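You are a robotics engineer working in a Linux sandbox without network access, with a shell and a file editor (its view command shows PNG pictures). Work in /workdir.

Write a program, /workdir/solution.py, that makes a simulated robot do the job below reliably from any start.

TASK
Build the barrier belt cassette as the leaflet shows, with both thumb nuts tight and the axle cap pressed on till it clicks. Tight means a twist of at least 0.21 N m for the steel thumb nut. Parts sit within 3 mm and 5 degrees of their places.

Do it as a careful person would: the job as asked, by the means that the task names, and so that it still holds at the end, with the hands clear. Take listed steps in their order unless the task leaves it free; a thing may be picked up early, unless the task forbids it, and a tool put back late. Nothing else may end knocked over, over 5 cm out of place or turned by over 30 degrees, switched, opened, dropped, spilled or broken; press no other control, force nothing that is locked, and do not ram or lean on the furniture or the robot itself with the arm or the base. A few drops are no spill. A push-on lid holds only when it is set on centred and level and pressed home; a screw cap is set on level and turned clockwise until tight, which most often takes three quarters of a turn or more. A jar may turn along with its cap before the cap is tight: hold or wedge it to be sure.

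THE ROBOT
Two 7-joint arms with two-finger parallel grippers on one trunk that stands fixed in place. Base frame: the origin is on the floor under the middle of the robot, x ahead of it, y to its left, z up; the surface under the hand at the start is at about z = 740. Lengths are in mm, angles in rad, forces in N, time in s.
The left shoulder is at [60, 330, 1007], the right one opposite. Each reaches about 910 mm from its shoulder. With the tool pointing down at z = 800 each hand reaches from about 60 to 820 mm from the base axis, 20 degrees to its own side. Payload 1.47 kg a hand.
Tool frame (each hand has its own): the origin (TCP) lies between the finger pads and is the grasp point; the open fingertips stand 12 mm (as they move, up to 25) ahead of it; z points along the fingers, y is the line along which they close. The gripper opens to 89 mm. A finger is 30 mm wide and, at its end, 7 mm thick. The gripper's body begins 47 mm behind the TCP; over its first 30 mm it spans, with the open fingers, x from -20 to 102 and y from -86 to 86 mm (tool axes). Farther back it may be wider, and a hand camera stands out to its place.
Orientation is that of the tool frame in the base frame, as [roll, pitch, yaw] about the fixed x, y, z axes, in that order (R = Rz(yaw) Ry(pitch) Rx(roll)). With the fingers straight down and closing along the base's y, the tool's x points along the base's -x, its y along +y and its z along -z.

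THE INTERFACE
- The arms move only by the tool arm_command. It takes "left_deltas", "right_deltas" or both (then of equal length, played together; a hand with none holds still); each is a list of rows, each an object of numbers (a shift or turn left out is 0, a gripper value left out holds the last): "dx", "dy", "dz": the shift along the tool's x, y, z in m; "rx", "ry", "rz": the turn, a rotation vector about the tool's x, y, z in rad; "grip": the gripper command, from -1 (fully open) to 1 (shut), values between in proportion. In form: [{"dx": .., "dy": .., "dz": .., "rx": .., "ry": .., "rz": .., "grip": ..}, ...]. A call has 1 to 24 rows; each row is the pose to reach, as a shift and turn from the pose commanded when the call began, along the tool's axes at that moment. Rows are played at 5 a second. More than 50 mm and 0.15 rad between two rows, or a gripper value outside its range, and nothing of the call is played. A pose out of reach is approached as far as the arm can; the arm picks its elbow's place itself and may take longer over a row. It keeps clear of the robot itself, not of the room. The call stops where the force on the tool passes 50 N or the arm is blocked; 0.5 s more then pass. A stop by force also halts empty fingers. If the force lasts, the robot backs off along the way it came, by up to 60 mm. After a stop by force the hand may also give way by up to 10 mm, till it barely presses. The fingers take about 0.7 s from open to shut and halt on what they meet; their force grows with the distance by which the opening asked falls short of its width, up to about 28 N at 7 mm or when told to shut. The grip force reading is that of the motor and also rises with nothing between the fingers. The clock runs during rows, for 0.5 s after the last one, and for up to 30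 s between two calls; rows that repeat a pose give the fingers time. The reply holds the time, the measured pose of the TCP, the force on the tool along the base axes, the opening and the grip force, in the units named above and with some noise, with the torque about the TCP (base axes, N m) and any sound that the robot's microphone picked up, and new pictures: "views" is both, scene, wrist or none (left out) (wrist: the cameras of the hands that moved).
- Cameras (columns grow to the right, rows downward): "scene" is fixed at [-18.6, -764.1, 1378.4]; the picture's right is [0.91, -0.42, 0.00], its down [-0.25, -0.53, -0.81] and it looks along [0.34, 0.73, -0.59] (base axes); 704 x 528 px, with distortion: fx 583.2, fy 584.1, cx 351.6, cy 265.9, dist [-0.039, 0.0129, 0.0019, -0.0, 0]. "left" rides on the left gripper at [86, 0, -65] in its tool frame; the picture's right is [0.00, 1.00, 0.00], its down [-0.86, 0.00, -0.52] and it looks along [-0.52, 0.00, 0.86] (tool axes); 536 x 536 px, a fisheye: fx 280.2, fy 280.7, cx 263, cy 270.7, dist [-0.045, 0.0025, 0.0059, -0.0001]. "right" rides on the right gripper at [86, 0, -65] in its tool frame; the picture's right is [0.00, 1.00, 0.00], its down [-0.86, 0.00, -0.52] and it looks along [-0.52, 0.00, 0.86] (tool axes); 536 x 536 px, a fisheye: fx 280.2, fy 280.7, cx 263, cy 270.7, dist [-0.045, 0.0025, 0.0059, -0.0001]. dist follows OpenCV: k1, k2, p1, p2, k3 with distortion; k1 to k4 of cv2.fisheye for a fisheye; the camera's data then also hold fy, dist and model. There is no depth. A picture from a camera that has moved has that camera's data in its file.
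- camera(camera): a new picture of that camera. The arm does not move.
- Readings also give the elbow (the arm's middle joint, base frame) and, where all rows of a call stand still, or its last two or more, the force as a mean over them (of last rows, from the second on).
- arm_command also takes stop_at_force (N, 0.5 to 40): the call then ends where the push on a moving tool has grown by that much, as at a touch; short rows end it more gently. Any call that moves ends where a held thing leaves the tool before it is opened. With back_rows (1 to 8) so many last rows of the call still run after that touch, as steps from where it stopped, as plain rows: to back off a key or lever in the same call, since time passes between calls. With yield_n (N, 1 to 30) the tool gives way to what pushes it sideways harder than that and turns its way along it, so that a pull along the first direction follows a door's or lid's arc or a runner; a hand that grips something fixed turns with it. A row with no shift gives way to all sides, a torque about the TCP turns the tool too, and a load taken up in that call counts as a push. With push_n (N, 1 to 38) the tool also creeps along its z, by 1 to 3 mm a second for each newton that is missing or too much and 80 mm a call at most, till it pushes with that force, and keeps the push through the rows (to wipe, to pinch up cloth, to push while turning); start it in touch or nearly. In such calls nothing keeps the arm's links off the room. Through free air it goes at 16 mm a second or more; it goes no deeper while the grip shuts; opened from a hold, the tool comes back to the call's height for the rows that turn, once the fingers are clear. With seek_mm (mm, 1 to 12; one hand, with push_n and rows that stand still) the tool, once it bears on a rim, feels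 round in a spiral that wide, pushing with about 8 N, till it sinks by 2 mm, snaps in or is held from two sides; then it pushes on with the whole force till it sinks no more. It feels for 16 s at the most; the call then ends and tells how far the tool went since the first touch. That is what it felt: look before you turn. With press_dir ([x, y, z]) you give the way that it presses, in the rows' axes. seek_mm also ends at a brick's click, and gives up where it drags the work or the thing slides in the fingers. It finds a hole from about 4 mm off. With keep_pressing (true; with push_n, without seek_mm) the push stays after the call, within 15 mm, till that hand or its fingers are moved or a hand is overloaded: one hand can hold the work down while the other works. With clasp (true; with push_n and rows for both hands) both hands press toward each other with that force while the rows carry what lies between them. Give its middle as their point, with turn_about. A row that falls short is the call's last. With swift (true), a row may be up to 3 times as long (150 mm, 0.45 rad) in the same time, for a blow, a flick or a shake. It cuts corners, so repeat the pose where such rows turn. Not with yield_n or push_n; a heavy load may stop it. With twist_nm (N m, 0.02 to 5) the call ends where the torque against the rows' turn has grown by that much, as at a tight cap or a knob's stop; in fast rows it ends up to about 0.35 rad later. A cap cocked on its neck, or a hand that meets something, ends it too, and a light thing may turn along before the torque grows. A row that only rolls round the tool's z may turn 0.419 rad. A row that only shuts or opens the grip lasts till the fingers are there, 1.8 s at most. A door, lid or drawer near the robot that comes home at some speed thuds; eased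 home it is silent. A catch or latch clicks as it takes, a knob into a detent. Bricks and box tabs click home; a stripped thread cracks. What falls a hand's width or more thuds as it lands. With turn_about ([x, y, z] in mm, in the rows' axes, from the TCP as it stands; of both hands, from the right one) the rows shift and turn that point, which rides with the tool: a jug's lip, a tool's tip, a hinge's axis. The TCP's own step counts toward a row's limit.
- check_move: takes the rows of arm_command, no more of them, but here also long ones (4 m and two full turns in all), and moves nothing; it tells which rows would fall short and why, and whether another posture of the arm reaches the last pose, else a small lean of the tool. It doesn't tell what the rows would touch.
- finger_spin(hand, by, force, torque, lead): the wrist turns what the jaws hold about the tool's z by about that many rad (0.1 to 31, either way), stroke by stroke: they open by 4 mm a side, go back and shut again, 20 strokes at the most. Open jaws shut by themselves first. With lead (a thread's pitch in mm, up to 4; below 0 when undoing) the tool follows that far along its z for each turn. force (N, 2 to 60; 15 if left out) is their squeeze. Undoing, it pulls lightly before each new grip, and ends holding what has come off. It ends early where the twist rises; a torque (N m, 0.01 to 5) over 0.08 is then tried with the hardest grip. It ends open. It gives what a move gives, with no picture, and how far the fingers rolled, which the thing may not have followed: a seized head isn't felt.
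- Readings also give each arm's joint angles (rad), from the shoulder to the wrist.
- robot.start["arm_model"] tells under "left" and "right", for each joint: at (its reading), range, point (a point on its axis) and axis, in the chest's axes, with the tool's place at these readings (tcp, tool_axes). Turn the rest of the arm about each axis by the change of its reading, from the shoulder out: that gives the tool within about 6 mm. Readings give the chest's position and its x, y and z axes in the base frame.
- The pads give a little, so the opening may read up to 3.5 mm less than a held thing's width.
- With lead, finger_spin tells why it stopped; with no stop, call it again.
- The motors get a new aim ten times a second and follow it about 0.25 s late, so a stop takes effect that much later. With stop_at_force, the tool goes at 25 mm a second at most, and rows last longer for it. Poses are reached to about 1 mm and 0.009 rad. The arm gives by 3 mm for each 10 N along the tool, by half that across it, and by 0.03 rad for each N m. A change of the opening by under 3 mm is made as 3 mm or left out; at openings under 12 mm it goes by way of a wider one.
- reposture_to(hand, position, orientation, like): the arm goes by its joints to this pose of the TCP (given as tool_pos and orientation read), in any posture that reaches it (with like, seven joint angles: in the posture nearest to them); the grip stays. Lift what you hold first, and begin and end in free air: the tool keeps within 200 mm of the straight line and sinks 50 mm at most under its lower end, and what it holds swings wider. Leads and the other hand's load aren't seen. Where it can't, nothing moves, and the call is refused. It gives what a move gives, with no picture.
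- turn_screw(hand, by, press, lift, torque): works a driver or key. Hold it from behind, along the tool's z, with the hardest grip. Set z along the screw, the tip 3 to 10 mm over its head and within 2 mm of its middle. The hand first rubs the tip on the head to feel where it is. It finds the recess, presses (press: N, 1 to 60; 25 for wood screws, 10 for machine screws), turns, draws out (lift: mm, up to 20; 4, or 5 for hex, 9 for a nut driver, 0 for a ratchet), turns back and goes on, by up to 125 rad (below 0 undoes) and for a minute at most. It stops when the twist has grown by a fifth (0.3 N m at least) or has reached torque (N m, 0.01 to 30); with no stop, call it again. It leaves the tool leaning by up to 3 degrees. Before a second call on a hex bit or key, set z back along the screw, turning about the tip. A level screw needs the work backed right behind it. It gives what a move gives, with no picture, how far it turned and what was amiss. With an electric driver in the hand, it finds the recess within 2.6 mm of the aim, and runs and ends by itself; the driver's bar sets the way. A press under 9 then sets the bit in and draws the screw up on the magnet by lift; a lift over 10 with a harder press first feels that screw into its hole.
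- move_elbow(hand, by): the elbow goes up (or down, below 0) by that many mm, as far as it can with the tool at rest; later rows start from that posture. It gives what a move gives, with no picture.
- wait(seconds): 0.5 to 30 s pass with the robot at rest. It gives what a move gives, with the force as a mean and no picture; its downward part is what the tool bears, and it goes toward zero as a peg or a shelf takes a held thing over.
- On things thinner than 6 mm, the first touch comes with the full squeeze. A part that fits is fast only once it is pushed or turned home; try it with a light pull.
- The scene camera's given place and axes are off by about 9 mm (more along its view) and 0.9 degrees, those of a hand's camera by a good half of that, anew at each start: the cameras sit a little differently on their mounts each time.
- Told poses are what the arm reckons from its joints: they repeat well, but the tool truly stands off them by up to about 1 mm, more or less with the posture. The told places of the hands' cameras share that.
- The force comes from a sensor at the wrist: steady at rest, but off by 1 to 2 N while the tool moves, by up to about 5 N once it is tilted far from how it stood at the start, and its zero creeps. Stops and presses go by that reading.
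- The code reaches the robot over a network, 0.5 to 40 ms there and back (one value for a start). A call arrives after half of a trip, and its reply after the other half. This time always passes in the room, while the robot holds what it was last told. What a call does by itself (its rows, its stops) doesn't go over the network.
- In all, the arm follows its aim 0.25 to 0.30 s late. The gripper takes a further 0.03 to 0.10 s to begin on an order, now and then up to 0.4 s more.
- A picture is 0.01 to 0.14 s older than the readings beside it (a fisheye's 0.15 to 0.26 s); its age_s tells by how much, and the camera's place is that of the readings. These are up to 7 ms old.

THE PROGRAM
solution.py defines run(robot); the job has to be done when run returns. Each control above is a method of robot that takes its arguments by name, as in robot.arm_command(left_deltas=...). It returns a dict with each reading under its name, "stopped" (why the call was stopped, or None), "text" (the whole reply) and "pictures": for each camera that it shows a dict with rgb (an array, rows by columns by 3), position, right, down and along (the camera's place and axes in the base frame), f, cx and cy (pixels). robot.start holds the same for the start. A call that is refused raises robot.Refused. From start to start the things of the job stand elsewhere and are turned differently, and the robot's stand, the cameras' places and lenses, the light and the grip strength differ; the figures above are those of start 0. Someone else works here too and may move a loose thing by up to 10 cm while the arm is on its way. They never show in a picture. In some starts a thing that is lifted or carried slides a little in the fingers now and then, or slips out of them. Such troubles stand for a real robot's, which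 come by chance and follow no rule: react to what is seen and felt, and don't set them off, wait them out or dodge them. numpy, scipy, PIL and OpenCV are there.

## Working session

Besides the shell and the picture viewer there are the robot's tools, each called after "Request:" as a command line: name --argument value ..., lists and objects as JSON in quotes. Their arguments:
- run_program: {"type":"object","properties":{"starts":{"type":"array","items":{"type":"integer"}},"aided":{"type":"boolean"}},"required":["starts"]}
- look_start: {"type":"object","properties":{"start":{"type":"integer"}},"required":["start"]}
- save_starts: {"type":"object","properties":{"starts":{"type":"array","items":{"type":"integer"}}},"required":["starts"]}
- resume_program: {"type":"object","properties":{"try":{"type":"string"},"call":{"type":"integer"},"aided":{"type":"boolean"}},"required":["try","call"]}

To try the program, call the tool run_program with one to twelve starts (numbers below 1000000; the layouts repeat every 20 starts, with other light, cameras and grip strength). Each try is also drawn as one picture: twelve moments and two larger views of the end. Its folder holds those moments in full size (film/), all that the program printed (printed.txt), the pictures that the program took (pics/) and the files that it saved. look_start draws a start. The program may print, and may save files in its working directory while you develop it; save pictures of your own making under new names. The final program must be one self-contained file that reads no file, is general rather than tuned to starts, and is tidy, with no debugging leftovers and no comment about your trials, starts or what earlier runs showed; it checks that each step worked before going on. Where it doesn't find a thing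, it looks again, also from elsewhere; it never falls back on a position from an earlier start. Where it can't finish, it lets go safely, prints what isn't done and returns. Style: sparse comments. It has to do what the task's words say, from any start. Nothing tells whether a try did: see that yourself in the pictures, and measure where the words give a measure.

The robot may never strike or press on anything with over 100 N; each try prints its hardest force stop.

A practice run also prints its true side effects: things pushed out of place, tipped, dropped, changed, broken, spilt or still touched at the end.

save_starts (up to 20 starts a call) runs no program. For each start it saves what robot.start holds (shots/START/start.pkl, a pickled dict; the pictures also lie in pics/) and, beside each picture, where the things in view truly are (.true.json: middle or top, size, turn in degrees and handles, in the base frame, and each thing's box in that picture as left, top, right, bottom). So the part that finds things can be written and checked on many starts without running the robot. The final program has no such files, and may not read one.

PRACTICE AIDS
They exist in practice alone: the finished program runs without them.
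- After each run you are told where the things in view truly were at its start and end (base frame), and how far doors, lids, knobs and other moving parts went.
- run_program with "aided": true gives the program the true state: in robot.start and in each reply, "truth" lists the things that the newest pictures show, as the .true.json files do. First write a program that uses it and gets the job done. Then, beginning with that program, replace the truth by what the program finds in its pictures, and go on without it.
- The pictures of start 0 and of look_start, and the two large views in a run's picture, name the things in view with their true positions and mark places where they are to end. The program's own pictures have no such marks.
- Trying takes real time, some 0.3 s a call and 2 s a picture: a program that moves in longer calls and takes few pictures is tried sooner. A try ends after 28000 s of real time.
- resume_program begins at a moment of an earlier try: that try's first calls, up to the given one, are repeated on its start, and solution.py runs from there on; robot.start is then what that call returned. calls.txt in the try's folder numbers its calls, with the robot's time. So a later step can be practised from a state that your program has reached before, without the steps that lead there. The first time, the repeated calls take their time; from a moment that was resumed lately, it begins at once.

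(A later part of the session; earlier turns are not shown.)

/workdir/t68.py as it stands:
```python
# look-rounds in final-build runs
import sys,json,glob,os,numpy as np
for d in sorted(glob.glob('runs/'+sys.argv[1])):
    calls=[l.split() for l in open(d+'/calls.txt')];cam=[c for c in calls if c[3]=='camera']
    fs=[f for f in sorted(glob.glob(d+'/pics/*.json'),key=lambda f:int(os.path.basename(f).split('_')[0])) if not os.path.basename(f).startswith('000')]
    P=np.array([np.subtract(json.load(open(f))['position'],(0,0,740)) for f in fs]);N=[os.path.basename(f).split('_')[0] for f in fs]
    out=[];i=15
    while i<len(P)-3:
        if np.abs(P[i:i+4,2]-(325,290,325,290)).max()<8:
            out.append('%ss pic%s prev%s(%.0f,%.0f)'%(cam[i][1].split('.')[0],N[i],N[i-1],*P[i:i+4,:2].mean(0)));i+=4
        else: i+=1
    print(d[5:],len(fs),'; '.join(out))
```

Request:
run_program --starts '[312,313,314,315,316,317,318,319,320,321,322,323]'

```text
start 312: the program ran to its end; ended at 1402 s after 633 calls; force stops 0; side effects: none; picture: runs/048_start312/film.png
truly, at the start (base frame, mm): cassette base middle [449.0, -19.0, 809.0], turned -167.0 degrees; nylon bush middle [327.0, 93.0, 747.0], turned 157.0 degrees; nylon bush middle [677.0, -25.0, 747.0], turned -48.0 degrees; spring drum middle [547.0, -197.0, 747.0], turned -78.0 degrees; red belt spool middle [611.0, -294.0, 765.0], turned 15.0 degrees; brake pad middle [372.0, -403.0, 747.0], turned -63.0 degrees; brake pad middle [481.0, -124.0, 747.0], turned 177.0 degrees; corner pillar middle [400.0, 206.0, 799.0], turned -80.0 degrees; corner pillar middle [410.0, 152.0, 799.0], turned -80.0 degrees; corner pillar middle [459.0, 216.0, 799.0], turned -80.0 degrees; corner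 pillar middle [469.0, 162.0, 799.0], turned -80.0 degrees; belt roller middle [419.0, 98.0, 796.0], turned -80.0 degrees; belt roller middle [478.0, 108.0, 796.0], turned -80.0 degrees; wall panel middle [490.0, -315.0, 798.0], turned 1.0 degrees; wall panel middle [491.0, -365.0, 798.0], turned 1.0 degrees; wall panel middle [492.0, -415.0, 798.0], turned 1.0 degrees
truly, at the end (base frame, mm): cassette base middle [449.0, -19.0, 809.0], turned -167.0 degrees; corner pillar middle [390.0, 18.0, 799.0], turned 68.0 degrees; corner pillar middle [508.0, -55.0, 799.0], turned 68.0 degrees; corner pillar middle [412.0, -78.0, 799.0], turned 68.0 degrees; corner pillar middle [485.0, 41.0, 799.0], turned 113.0 degrees; wall panel middle [500.0, -7.0, 798.0], turned 103.0 degrees; wall panel middle [461.0, -70.0, 798.0], turned 13.0 degrees; wall panel middle [397.0, -30.0, 798.0], turned 103.0 degrees; cassette lid middle [448.0, -19.0, 855.0], turned -77.0 degrees; steel thumb nut middle [507.0, -55.0, 859.0], turned -134.0 degrees; steel thumb nut middle [390.0, 18.0, 859.0], turned 99.0 degrees; axle cap middle [449.0, -19.0, 874.0], turned 144.0 degrees; panel stand middle [491.0, -365.0, 753.0], turned -89.0 degrees

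start 313: the program ran to its end; ended at 1712 s after 845 calls; force stops 0; side effects: bc cap on the floor; picture: runs/048_start313/film.png
truly, at the start (base frame, mm): cassette base middle [413.0, -92.0, 809.0], turned 117.0 degrees; nylon bush middle [608.0, -113.0, 747.0], turned 178.0 degrees; nylon bush middle [537.0, 16.0, 747.0], turned -150.0 degrees; spring drum middle [396.0, -342.0, 747.0], turned -41.0 degrees; red belt spool middle [600.0, -201.0, 765.0], turned -67.0 degrees; brake pad middle [322.0, -223.0, 747.0], turned -14.0 degrees; brake pad middle [388.0, -203.0, 747.0], turned 52.0 degrees; corner pillar middle [363.0, 263.0, 799.0], turned -95.0 degrees; corner pillar middle [358.0, 208.0, 799.0], turned -95.0 degrees; corner pillar middle [423.0, 257.0, 799.0], turned -95.0 degrees; corner pillar middle [417.0, 202.0, 799.0], turned -95.0 degrees; belt roller middle [352.0, 153.0, 796.0], turned -95.0 degrees; belt roller middle [412.0, 148.0, 796.0], turned -95.0 degrees; wall panel middle [518.0, -350.0, 798.0], turned 4.0 degrees; wall panel middle [521.0, -400.0, 798.0], turned 4.0 degrees; wall panel middle [525.0, -450.0, 798.0], turned 4.0 degrees
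truly, at the end (base frame, mm): cassette base middle [414.0, -92.0, 809.0], turned 117.0 degrees; red belt spool middle [414.0, -93.0, 805.0], turned 92.0 degrees; corner pillar middle [435.0, -27.0, 799.0], turned -128.0 degrees; corner pillar middle [393.0, -158.0, 799.0], turned 66.0 degrees; corner pillar middle [348.0, -71.0, 799.0], turned 7.0 degrees; corner pillar middle [480.0, -114.0, 799.0], turned 21.0 degrees; belt roller middle [454.0, -60.0, 796.0], turned -38.0 degrees; wall panel middle [367.0, -117.0, 798.0], turned -63.0 degrees; wall panel middle [438.0, -139.0, 798.0], turned 27.0 degrees; wall panel middle [390.0, -45.0, 798.0], turned 27.0 degrees; cassette lid middle [414.0, -92.0, 855.0], turned 27.0 degrees; steel thumb nut middle [435.0, -26.0, 859.0], turned -6.0 degrees; steel thumb nut middle [392.0, -158.0, 859.0], turned 120.0 degrees; panel stand middle [521.0, -400.0, 753.0], turned -87.0 degrees
Stopped: the cap is nowhere on the table. Not fitted: cap.

start 314: the program ran to its end; ended at 1482 s after 694 calls; force stops 0; side effects: none; picture: runs/048_start314/film.png
truly, at the start (base frame, mm): cassette base middle [323.0, -75.0, 809.0], turned -171.0 degrees; nylon bush middle [566.0, -47.0, 747.0], turned -115.0 degrees; nylon bush middle [553.0, -294.0, 747.0], turned -6.0 degrees; spring drum middle [495.0, -86.0, 747.0], turned 128.0 degrees; red belt spool middle [325.0, -415.0, 765.0], turned -134.0 degrees; brake pad middle [323.0, -346.0, 747.0], turned 111.0 degrees; brake pad middle [293.0, -284.0, 747.0], turned -73.0 degrees; corner pillar middle [329.0, 179.0, 799.0], turned -97.0 degrees; corner pillar middle [323.0, 124.0, 799.0], turned -97.0 degrees; corner pillar middle [389.0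, 171.0, 799.0], turned -97.0 degrees; corner pillar middle [382.0, 117.0, 799.0], turned -97.0 degrees; belt roller middle [316.0, 69.0, 796.0], turned -97.0 degrees; belt roller middle [376.0, 62.0, 796.0], turned -97.0 degrees; wall panel middle [517.0, -355.0, 798.0], turned 10.0 degrees; wall panel middle [526.0, -404.0, 798.0], turned 10.0 degrees; wall panel middle [535.0, -454.0, 798.0], turned 10.0 degrees
truly, at the end (base frame, mm): cassette base middle [322.0, -75.0, 809.0], turned -171.0 degrees; corner pillar middle [267.0, -34.0, 799.0], turned 47.0 degrees; corner pillar middle [378.0, -116.0, 799.0], turned 61.0 degrees; corner pillar middle [364.0, -19.0, 799.0], turned 46.0 degrees; corner pillar middle [282.0, -131.0, 799.0], turned 62.0 degrees; belt roller middle [325.0, -23.0, 796.0], turned 78.0 degrees; belt roller middle [304.0, -27.0, 796.0], turned 36.0 degrees; wall panel middle [331.0, -128.0, 798.0], turned 9.0 degrees; wall panel middle [270.0, -83.0, 798.0], turned 99.0 degrees; cassette lid middle [322.0, -75.0, 855.0], turned -171.0 degrees; steel thumb nut middle [378.0, -116.0, 859.0], turned -38.0 degrees; steel thumb nut middle [266.0, -34.0, 859.0], turned -6.0 degrees; axle cap middle [322.0, -75.0, 874.0], turned 174.0 degrees; panel stand middle [526.0, -405.0, 753.0], turned -80.0 degrees

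start 315: the program ran to its end; ended at 1571 s after 706 calls; force stops 0; side effects: none; picture: runs/048_start315/film.png
truly, at the start (base frame, mm): cassette base middle [483.0, -117.0, 809.0], turned 91.0 degrees; nylon bush middle [431.0, -230.0, 747.0], turned 7.0 degrees; nylon bush middle [337.0, -80.0, 747.0], turned 129.0 degrees; spring drum middle [438.0, -361.0, 747.0], turned -73.0 degrees; red belt spool middle [593.0, -195.0, 765.0], turned -170.0 degrees; brake pad middle [719.0, -379.0, 747.0], turned 153.0 degrees; brake pad middle [345.0, -359.0, 747.0], turned 32.0 degrees; corner pillar middle [358.0, 221.0, 799.0], turned -101.0 degrees; corner pillar middle [348.0, 167.0, 799.0], turned -101.0 degrees; corner pillar middle [417.0, 210.0, 799.0], turned -101.0 degrees; corner pillar middle [407.0, 156.0, 799.0], turned -101.0 degrees; belt roller middle [338.0, 113.0, 796.0], turned -101.0 degrees; belt roller middle [397.0, 102.0, 796.0], turned -101.0 degrees; wall panel middle [555.0, -284.0, 798.0], turned 0.0 degrees; wall panel middle [555.0, -334.0, 798.0], turned 0.0 degrees; wall panel middle [555.0, -384.0, 798.0], turned 0.0 degrees
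truly, at the end (base frame, mm): cassette base middle [483.0, -116.0, 809.0], turned 91.0 degrees; spring drum middle [482.0, -116.0, 773.0], turned 35.0 degrees; red belt spool middle [483.0, -117.0, 805.0], turned -109.0 degrees; corner pillar middle [435.0, -166.0, 799.0], turned 35.0 degrees; corner pillar middle [532.0, -165.0, 799.0], turned 36.0 degrees; corner pillar middle [434.0, -68.0, 799.0], turned 35.0 degrees; corner pillar middle [532.0, -67.0, 799.0], turned -55.0 degrees; belt roller middle [534.0, -104.0, 796.0], turned 125.0 degrees; belt roller middle [534.0, -127.0, 796.0], turned -47.0 degrees; wall panel middle [484.0, -169.0, 798.0], turned 1.0 degrees; wall panel middle [430.0, -117.0, 798.0], turned 91.0 degrees; cassette lid middle [483.0, -116.0, 855.0], turned 91.0 degrees; steel thumb nut middle [434.0, -166.0, 859.0], turned 166.0 degrees; steel thumb nut middle [531.0, -67.0, 859.0], turned -136.0 degrees; axle cap middle [483.0, -116.0, 874.0], turned -13.0 degrees

start 316: the program ran to its end; ended at 845 s after 419 calls; force stops 0; side effects: none; picture: runs/048_start316/film.png
truly, at the start (base frame, mm): cassette base middle [380.0, -125.0, 809.0], turned -103.0 degrees; nylon bush middle [247.0, -323.0, 747.0], turned 11.0 degrees; nylon bush middle [522.0, -65.0, 747.0], turned 20.0 degrees; spring drum middle [505.0, -276.0, 747.0], turned -70.0 degrees; red belt spool middle [256.0, -516.0, 765.0], turned 147.0 degrees; brake pad middle [259.0, -425.0, 747.0], turned 120.0 degrees; brake pad middle [400.0, -517.0, 747.0], turned 25.0 degrees; corner pillar middle [266.0, 198.0, 799.0], turned -72.0 degrees; corner pillar middle [283.0, 146.0, 799.0], turned -72.0 degrees; corner pillar middle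 [323.0, 217.0, 799.0], turned -72.0 degrees; corner pillar middle [340.0, 164.0, 799.0], turned -72.0 degrees; belt roller middle [299.0, 94.0, 796.0], turned -72.0 degrees; belt roller middle [356.0, 112.0, 796.0], turned -72.0 degrees; wall panel middle [367.0, -254.0, 798.0], turned -8.0 degrees; wall panel middle [360.0, -303.0, 798.0], turned -8.0 degrees; wall panel middle [354.0, -353.0, 798.0], turned -8.0 degrees
truly, at the end (base frame, mm): cassette base middle [380.0, -125.0, 809.0], turned -103.0 degrees; nylon bush middle [247.0, -323.0, 747.0], turned 11.0 degrees; nylon bush middle [522.0, -65.0, 747.0], turned 20.0 degrees; spring drum middle [505.0, -276.0, 747.0], turned -70.0 degrees; red belt spool middle [256.0, -516.0, 765.0], turned 147.0 degrees; brake pad middle [366.0, -197.0, 746.0], turned -13.0 degrees; brake pad middle [374.0, -148.0, 759.0], turned -103.0 degrees; corner pillar middle [266.0, 198.0, 799.0], turned -72.0 degrees; corner pillar middle [283.0, 146.0, 799.0], turned -72.0 degrees; corner pillar middle [323.0, 217.0, 799.0], turned -72.0 degrees; corner pillar middle [340.0, 164.0, 799.0], turned -72.0 degrees; belt roller middle [299.0, 94.0, 796.0], turned -72.0 degrees; belt roller middle [356.0, 112.0, 796.0], turned -72.0 degrees; wall panel middle [367.0, -254.0, 798.0], turned -8.0 degrees; wall panel middle [361.0, -303.0, 798.0], turned -8.0 degrees; wall panel middle [354.0, -353.0, 798.0], turned -8.0 degrees
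Stopped: the pad does not go into its place. Not fitted: pad, bush, drum, roller, roller, spool, bush, pillar, pillar, pillar, pillar, panel, panel, panel, lid, nut, nut, cap.

start 317: the program ran to its end; ended at 1317 s after 601 calls; force stops 0; side effects: none; picture: runs/048_start317/film.png
truly, at the start (base frame, mm): cassette base middle [543.0, -56.0, 809.0], turned 121.0 degrees; nylon bush middle [340.0, -440.0, 747.0], turned 49.0 degrees; nylon bush middle [418.0, -15.0, 747.0], turned -39.0 degrees; spring drum middle [406.0, -338.0, 747.0], turned 124.0 degrees; red belt spool middle [554.0, -224.0, 765.0], turned -132.0 degrees; brake pad middle [418.0, -130.0, 747.0], turned -38.0 degrees; brake pad middle [330.0, -91.0, 747.0], turned -136.0 degrees; corner pillar middle [348.0, 164.0, 799.0], turned -85.0 degrees; corner pillar middle [354.0, 109.0, 799.0], turned -85.0 degrees; corner pillar middle [408.0, 170.0, 799.0], turned -85.0 degrees; corner pillar middle [413.0, 115.0, 799.0], turned -85.0 degrees; belt roller middle [359.0, 55.0, 796.0], turned -85.0 degrees; belt roller middle [418.0, 60.0, 796.0], turned -85.0 degrees; wall panel middle [527.0, -386.0, 798.0], turned -3.0 degrees; wall panel middle [524.0, -436.0, 798.0], turned -3.0 degrees; wall panel middle [521.0, -486.0, 798.0], turned -3.0 degrees
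truly, at the end (base frame, mm): cassette base middle [543.0, -56.0, 809.0], turned 122.0 degrees; spring drum middle [543.0, -55.0, 773.0], turned 174.0 degrees; red belt spool middle [543.0, -56.0, 805.0], turned -9.0 degrees; corner pillar middle [559.0, 11.0, 799.0], turned 82.0 degrees; corner pillar middle [611.0, -72.0, 799.0], turned 112.0 degrees; corner pillar middle [476.0, -40.0, 799.0], turned 82.0 degrees; corner pillar middle [527.0, -123.0, 799.0], turned 8.0 degrees; wall panel middle [498.0, -83.0, 798.0], turned -58.0 degrees; wall panel middle [516.0, -11.0, 798.0], turned 32.0 degrees; wall panel middle [571.0, -101.0, 798.0], turned 32.0 degrees; cassette lid middle [544.0, -55.0, 855.0], turned 31.0 degrees; steel thumb nut middle [559.0, 12.0, 859.0], turned 147.0 degrees; steel thumb nut middle [527.0, -123.0, 859.0], turned 86.0 degrees; axle cap middle [543.0, -56.0, 874.0], turned -153.0 degrees; panel stand middle [524.0, -436.0, 753.0], turned -93.0 degrees

start 318: the program ran to its end; ended at 1834 s after 856 calls; force stops 0; side effects: none; picture: runs/048_start318/film.png
truly, at the start (base frame, mm): cassette base middle [516.0, -51.0, 809.0], turned 82.0 degrees; nylon bush middle [301.0, 16.0, 747.0], turned -177.0 degrees; nylon bush middle [363.0, 36.0, 747.0], turned 118.0 degrees; spring drum middle [300.0, -92.0, 747.0], turned 76.0 degrees; red belt spool middle [544.0, -426.0, 765.0], turned 52.0 degrees; brake pad middle [473.0, 116.0, 747.0], turned -77.0 degrees; brake pad middle [378.0, -83.0, 747.0], turned 78.0 degrees; corner pillar middle [314.0, 313.0, 799.0], turned -85.0 degrees; corner pillar middle [318.0, 258.0, 799.0], turned -85.0 degrees; corner pillar middle [374.0, 318.0, 799.0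], turned -85.0 degrees; corner pillar middle [378.0, 263.0, 799.0], turned -85.0 degrees; belt roller middle [323.0, 204.0, 796.0], turned -85.0 degrees; belt roller middle [382.0, 208.0, 796.0], turned -85.0 degrees; wall panel middle [485.0, -187.0, 798.0], turned 8.0 degrees; wall panel middle [492.0, -237.0, 798.0], turned 8.0 degrees; wall panel middle [499.0, -286.0, 798.0], turned 8.0 degrees
truly, at the end (base frame, mm): cassette base middle [517.0, -52.0, 809.0], turned 82.0 degrees; corner pillar middle [462.0, -93.0, 799.0], turned -18.0 degrees; corner pillar middle [476.0, 4.0, 799.0], turned 41.0 degrees; corner pillar middle [559.0, -107.0, 799.0], turned 27.0 degrees; belt roller middle [551.0, -61.0, 766.0], turned -10.0 degrees; wall panel middle [465.0, -44.0, 798.0], turned 82.0 degrees; wall panel middle [510.0, -104.0, 798.0], turned -8.0 degrees; cassette lid middle [517.0, -52.0, 855.0], turned 82.0 degrees; steel thumb nut middle [572.0, -10.0, 859.0], turned 57.0 degrees; steel thumb nut middle [462.0, -93.0, 859.0], turned 83.0 degrees; axle cap middle [517.0, -52.0, 874.0], turned -57.0 degrees

start 319: the program ran to its end; ended at 1447 s after 634 calls; force stops 0; side effects: none; picture: runs/048_start319/film.png
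truly, at the start (base frame, mm): cassette base middle [453.0, -49.0, 809.0], turned 89.0 degrees; nylon bush middle [451.0, -408.0, 747.0], turned 108.0 degrees; nylon bush middle [547.0, -329.0, 747.0], turned -165.0 degrees; spring drum middle [315.0, -5.0, 747.0], turned -15.0 degrees; red belt spool middle [504.0, -162.0, 765.0], turned 83.0 degrees; brake pad middle [346.0, -112.0, 747.0], turned -174.0 degrees; brake pad middle [412.0, -470.0, 747.0], turned -160.0 degrees; corner pillar middle [330.0, 181.0, 799.0], turned -88.0 degrees; corner pillar middle [332.0, 126.0, 799.0], turned -88.0 degrees; corner pillar middle [390.0, 182.0, 799.0], turned -88.0 degrees; corner pillar middle [392.0, 127.0, 799.0], turned -88.0 degrees; belt roller middle [333.0, 71.0, 796.0], turned -88.0 degrees; belt roller middle [393.0, 72.0, 796.0], turned -88.0 degrees; wall panel middle [366.0, -233.0, 798.0], turned 3.0 degrees; wall panel middle [369.0, -283.0, 798.0], turned 3.0 degrees; wall panel middle [372.0, -333.0, 798.0], turned 3.0 degrees
truly, at the end (base frame, mm): cassette base middle [453.0, -49.0, 809.0], turned 88.0 degrees; red belt spool middle [453.0, -49.0, 805.0], turned 157.0 degrees; corner pillar middle [406.0, 2.0, 799.0], turned 62.0 degrees; corner pillar middle [500.0, -99.0, 799.0], turned -45.0 degrees; corner pillar middle [403.0, -96.0, 799.0], turned -29.0 degrees; wall panel middle [452.0, -102.0, 798.0], turned -2.0 degrees; wall panel middle [400.0, -48.0, 798.0], turned 88.0 degrees; cassette lid middle [453.0, -49.0, 855.0], turned 89.0 degrees; steel thumb nut middle [403.0, -97.0, 859.0], turned 99.0 degrees; steel thumb nut middle [503.0, -1.0, 861.0], turned 134.0 degrees; axle cap middle [453.0, -49.0, 874.0], turned 21.0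 degrees

start 320: the program ran to its end; ended at 1273 s after 567 calls; force stops 1, the hardest at 50 N; side effects: none; picture: runs/048_start320/film.png
truly, at the start (base frame, mm): cassette base middle [385.0, 31.0, 809.0], turned 91.0 degrees; nylon bush middle [538.0, -150.0, 747.0], turned 128.0 degrees; nylon bush middle [516.0, 63.0, 747.0], turned 29.0 degrees; spring drum middle [519.0, -84.0, 747.0], turned 174.0 degrees; red belt spool middle [249.0, -76.0, 765.0], turned -55.0 degrees; brake pad middle [316.0, -426.0, 747.0], turned 177.0 degrees; brake pad middle [464.0, -430.0, 747.0], turned -71.0 degrees; corner pillar middle [293.0, 304.0, 799.0], turned -112.0 degrees; corner pillar middle [272.0, 253.0, 799.0], turned -112.0 degrees; corner pillar middle [348.0, 282.0, 799.0], turned -112.0 degrees; corner pillar middle [328.0, 231.0, 799.0], turned -112.0 degrees; belt roller middle [252.0, 202.0, 796.0], turned -112.0 degrees; belt roller middle [307.0, 180.0, 796.0], turned -112.0 degrees; wall panel middle [437.0, -256.0, 798.0], turned 1.0 degrees; wall panel middle [437.0, -306.0, 798.0], turned 1.0 degrees; wall panel middle [438.0, -356.0, 798.0], turned 1.0 degrees
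truly, at the end (base frame, mm): cassette base middle [386.0, 32.0, 809.0], turned 91.0 degrees; corner pillar middle [338.0, -18.0, 799.0], turned -96.0 degrees; corner pillar middle [436.0, -17.0, 799.0], turned -36.0 degrees; corner pillar middle [336.0, 80.0, 799.0], turned 24.0 degrees; belt roller middle [437.0, 22.0, 796.0], turned -141.0 degrees; wall panel middle [387.0, -21.0, 798.0], turned 1.0 degrees; wall panel middle [333.0, 31.0, 798.0], turned 91.0 degrees; cassette lid middle [385.0, 32.0, 855.0], turned -179.0 degrees; steel thumb nut middle [434.0, 82.0, 859.0], turned -51.0 degrees; steel thumb nut middle [338.0, -18.0, 859.0], turned -58.0 degrees; axle cap middle [386.0, 32.0, 874.0], turned -131.0 degrees; panel stand middle [437.0, -306.0, 753.0], turned -89.0 degrees

start 321: the program ran to its end; ended at 1403 s after 654 calls; force stops 0; side effects: none; picture: runs/048_start321/film.png
truly, at the start (base frame, mm): cassette base middle [504.0, 40.0, 809.0], turned -166.0 degrees; nylon bush middle [238.0, -336.0, 747.0], turned 25.0 degrees; nylon bush middle [509.0, -246.0, 747.0], turned -115.0 degrees; spring drum middle [251.0, -124.0, 747.0], turned -134.0 degrees; red belt spool middle [356.0, 46.0, 765.0], turned 117.0 degrees; brake pad middle [308.0, -381.0, 747.0], turned -19.0 degrees; brake pad middle [549.0, -134.0, 747.0], turned -134.0 degrees; corner pillar middle [270.0, 281.0, 799.0], turned -104.0 degrees; corner pillar middle [257.0, 227.0, 799.0], turned -104.0 degrees; corner pillar middle [328.0, 266.0, 799.0], turned -104.0 degrees; corner pillar middle [315.0, 213.0, 799.0], turned -104.0 degrees; belt roller middle [243.0, 174.0, 796.0], turned -104.0 degrees; belt roller middle [301.0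, 159.0, 796.0], turned -104.0 degrees; wall panel middle [378.0, -138.0, 798.0], turned 7.0 degrees; wall panel middle [384.0, -187.0, 798.0], turned 7.0 degrees; wall panel middle [391.0, -237.0, 798.0], turned 7.0 degrees
truly, at the end (base frame, mm): cassette base middle [504.0, 40.0, 809.0], turned -167.0 degrees; red belt spool middle [505.0, 40.0, 805.0], turned 178.0 degrees; brake pad middle [480.0, 34.0, 759.0], turned -167.0 degrees; corner pillar middle [564.0, 3.0, 799.0], turned -166.0 degrees; corner pillar middle [446.0, 76.0, 799.0], turned -76.0 degrees; corner pillar middle [541.0, 99.0, 799.0], turned 29.0 degrees; corner pillar middle [469.0, -19.0, 799.0], turned 90.0 degrees; wall panel middle [517.0, -11.0, 798.0], turned 13.0 degrees; wall panel middle [453.0, 27.0, 798.0], turned -77.0 degrees; wall panel middle [556.0, 53.0, 798.0], turned -77.0 degrees; cassette lid middle [505.0, 40.0, 855.0], turned 14.0 degrees; steel thumb nut middle [445.0, 76.0, 859.0], turned 93.0 degrees; steel thumb nut middle [563.0, 4.0, 859.0], turned -6.0 degrees; axle cap middle [504.0, 40.0, 874.0], turned -63.0 degrees

start 322: the program ran to its end; ended at 1354 s after 600 calls; force stops 0; side effects: none; picture: runs/048_start322/film.png
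truly, at the start (base frame, mm): cassette base middle [343.0, -160.0, 809.0], turned -63.0 degrees; nylon bush middle [337.0, -546.0, 747.0], turned -72.0 degrees; nylon bush middle [315.0, -468.0, 747.0], turned 20.0 degrees; spring drum middle [271.0, -351.0, 747.0], turned -9.0 degrees; red belt spool middle [498.0, -280.0, 765.0], turned -58.0 degrees; brake pad middle [310.0, -286.0, 747.0], turned -53.0 degrees; brake pad middle [477.0, -195.0, 747.0], turned 93.0 degrees; corner pillar middle [243.0, 101.0, 799.0], turned -94.0 degrees; corner pillar middle [240.0, 46.0, 799.0], turned -94.0 degrees; corner pillar middle [303.0, 97.0, 799.0], turned -94.0 degrees; corner pillar middle [300.0, 42.0, 799.0], turned -94.0 degrees; belt roller middle [236.0, -9.0, 796.0], turned -94.0 degrees; belt roller middle [296.0, -12.0, 796.0], turned -94.0 degrees; wall panel middle [439.0, -443.0, 798.0], turned 14.0 degrees; wall panel middle [450.0, -491.0, 798.0], turned 14.0 degrees; wall panel middle [462.0, -540.0, 798.0], turned 14.0 degrees
truly, at the end (base frame, mm): cassette base middle [344.0, -160.0, 809.0], turned -63.0 degrees; corner pillar middle [278.0, -139.0, 799.0], turned -157.0 degrees; corner pillar middle [323.0, -226.0, 799.0], turned 158.0 degrees; corner pillar middle [410.0, -182.0, 799.0], turned -97.0 degrees; belt roller middle [294.0, -173.0, 796.0], turned -156.0 degrees; belt roller middle [304.0, -193.0, 796.0], turned -112.0 degrees; wall panel middle [368.0, -207.0, 798.0], turned 27.0 degrees; cassette lid middle [344.0, -161.0, 855.0], turned 27.0 degrees; steel thumb nut middle [323.0, -226.0, 859.0], turned -172.0 degrees; steel thumb nut middle [365.0, -94.0, 859.0], turned 82.0 degrees; axle cap middle [344.0, -160.0, 874.0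], turned 58.0 degrees; panel stand middle [450.0, -491.0, 753.0], turned -76.0 degrees

start 323: the program ran to its end; ended at 1327 s after 588 calls; force stops 0; side effects: none; picture: runs/048_start323/film.png
truly, at the start (base frame, mm): cassette base middle [548.0, 37.0, 809.0], turned -170.0 degrees; nylon bush middle [422.0, -40.0, 747.0], turned -140.0 degrees; nylon bush middle [389.0, 38.0, 747.0], turned -169.0 degrees; spring drum middle [400.0, -194.0, 747.0], turned -57.0 degrees; red belt spool middle [671.0, -239.0, 765.0], turned -174.0 degrees; brake pad middle [380.0, -321.0, 747.0], turned -146.0 degrees; brake pad middle [482.0, -63.0, 747.0], turned -2.0 degrees; corner pillar middle [369.0, 215.0, 799.0], turned -88.0 degrees; corner pillar middle [371.0, 160.0, 799.0], turned -88.0 degrees; corner pillar middle [429.0, 217.0, 799.0], turned -88.0 degrees; corner pillar middle [431.0, 162.0, 799.0], turned -88.0 degrees; belt roller middle [373.0, 105.0, 796.0], turned -88.0 degrees; belt roller middle [433.0, 107.0, 796.0], turned -88.0 degrees; wall panel middle [555.0, -200.0, 798.0], turned 0.0 degrees; wall panel middle [555.0, -250.0, 798.0], turned 0.0 degrees; wall panel middle [555.0, -300.0, 798.0], turned 0.0 degrees
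truly, at the end (base frame, mm): cassette base middle [547.0, 37.0, 809.0], turned -171.0 degrees; spring drum middle [547.0, 37.0, 773.0], turned 56.0 degrees; red belt spool middle [547.0, 37.0, 805.0], turned -29.0 degrees; brake pad middle [523.0, 33.0, 759.0], turned 10.0 degrees; corner pillar middle [604.0, -3.0, 799.0], turned 56.0 degrees; corner pillar middle [507.0, -20.0, 799.0], turned 56.0 degrees; corner pillar middle [491.0, 78.0, 799.0], turned 56.0 degrees; corner pillar middle [588.0, 94.0, 799.0], turned 101.0 degrees; wall panel middle [495.0, 29.0, 798.0], turned -81.0 degrees; wall panel middle [599.0, 45.0, 798.0], turned -81.0 degrees; wall panel middle [556.0, -15.0, 798.0], turned 10.0 degrees; cassette lid middle [547.0, 37.0, 855.0], turned 10.0 degrees; steel thumb nut middle [603.0, -3.0, 859.0], turned 8.0 degrees; steel thumb nut middle [491.0, 77.0, 859.0], turned 160.0 degrees; axle cap middle [547.0, 37.0, 874.0], turned -147.0 degrees
```

```bash
cd /workdir && for d in runs/048_start*; do echo $d; cat $d/printed.txt; done; python3 t68.py '048*'; ls; ls src; wc -l src/*
```

```text
runs/048_start312
runs/048_start313
Stopped: the cap is nowhere on the table. Not fitted: cap.
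runs/048_start314
runs/048_start315
runs/048_start316
Stopped: the pad does not go into its place. Not fitted: pad, bush, drum, roller, roller, spool, bush, pillar, pillar, pillar, pillar, panel, panel, panel, lid, nut, nut, cap.
runs/048_start317
runs/048_start318
runs/048_start319
runs/048_start320
runs/048_start321
runs/048_start322
runs/048_start323
048_start312 107 191s pic131 prev128(492,-201); 340s pic229 prev226(447,-79)
048_start313 166 156s pic124 prev120(429,-204); 226s pic158 prev155(511,-275); 288s pic195 prev192(533,-262); 547s pic366 prev363(554,-178); 1425s pic735 prev732(497,-302); 1449s pic749 prev746(523,-507); 1473s pic764 prev761(371,-449); 1497s pic778 prev775(567,-200); 1520s pic792 prev789(512,-218); 1566s pic819 prev813(604,65); 1615s pic851 prev844(417,259); 1640s pic866 prev860(653,345); 1665s pic881 prev875(394,403); 1690s pic896 prev890(534,383)
048_start314 116 152s pic122 prev119(398,-73); 173s pic138 prev135(392,-6); 253s pic174 prev171(437,-214); 328s pic207 prev204(467,-245)
048_start315 117 187s pic135 prev132(494,-504); 760s pic503 prev500(482,-250)
048_start316 82 115s pic087 prev084(410,-528); 135s pic104 prev101(383,-599); 241s pic182 prev179(433,-99); 262s pic197 prev194(387,-190); 312s pic223 prev220(387,-190); 369s pic251 prev248(387,-190); 473s pic299 prev283(371,-189); 574s pic350 prev336(361,-190); 631s pic378 prev375(386,-191); 681s pic401 prev398(387,-191); 739s pic425 prev422(387,-190)
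048_start317 103 1239s pic607 prev604(389,-158)
048_start318 151 285s pic211 prev202(555,-29); 349s pic245 prev230(546,2); 394s pic269 prev255(547,-0); 489s pic318 prev304(546,2); 537s pic342 prev328(548,0); 585s pic365 prev351(548,0); 634s pic389 prev375(548,0); 713s pic431 prev425(548,0); 757s pic454 prev440(551,-10); 1342s pic809 prev795(489,148); 1363s pic824 prev818(523,264)
048_start319 109 219s pic168 prev165(469,-396)
048_start320 95 
048_start321 110 386s pic277 prev264(412,56)
048_start322 98 191s pic129 prev126(409,-327)
048_start323 97 
base3.json
bench7.pkl
build.py
cal7.pkl
cand.pkl
cases.py
check.py
crop.py
ed.py
final.py
final_v1.py
final_v2.py
final_v3.py
fitlab.py
geo.py
he3.json
kin.py
lab.py
lab2.py
lab3.py
lg
m1.py
m2.py
m2b.py
m3.py
m4.json
m4.py
m5.json
m5.py
mini.py
mkstate.py
p.py
pics
runs
sheet.py
shots
slides.py
solution.py
src
src_025
src_029
src_030
src_038
start0
sumry.py
t1.py
t10.py
t11.py
t12.py
t13.py
t14.py
t15.py
t16.py
t17.py
t18.py
t19.py
t2.py
t20.py
t21.py
t22.py
t23.py
t24.py
t25.py
t26.py
t27.py
t28.py
t29.py
t3.py
t30.py
t31.py
t32.py
t33.py
t34.py
t35.py
t36.py
t37.py
t38.py
t39.py
t4.py
t40.py
t41.py
t42.py
t5.py
t50.py
t51.py
t52.py
t53.py
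t54.py
t55.py
t56.py
t57.py
t58.py
t59.py
t6.py
t60.py
t61.py
t62.py
t63.py
t64.py
t65.py
t66.py
t67.py
t68.py
t69.py
t7.py
t70.py
t71.py
t72.py
t73.pkl
t73.py
t74.py
t74_0.pkl
t74_1.pkl
t75.py
t8.py
t9.py
tb
top.py
tr
truth20.json
v
a_core.py
b_shapes.py
b_vision.py
c_arm.py
d_bench.py
d_search.py
dev.py
dev_gather.py
e_job.py
   102 src/a_core.py
   245 src/b_shapes.py
   227 src/b_vision.py
   185 src/c_arm.py
   274 src/d_bench.py
   290 src/d_search.py
   120 src/dev.py
    34 src/dev_gather.py
   648 src/e_job.py
  2125 total
```

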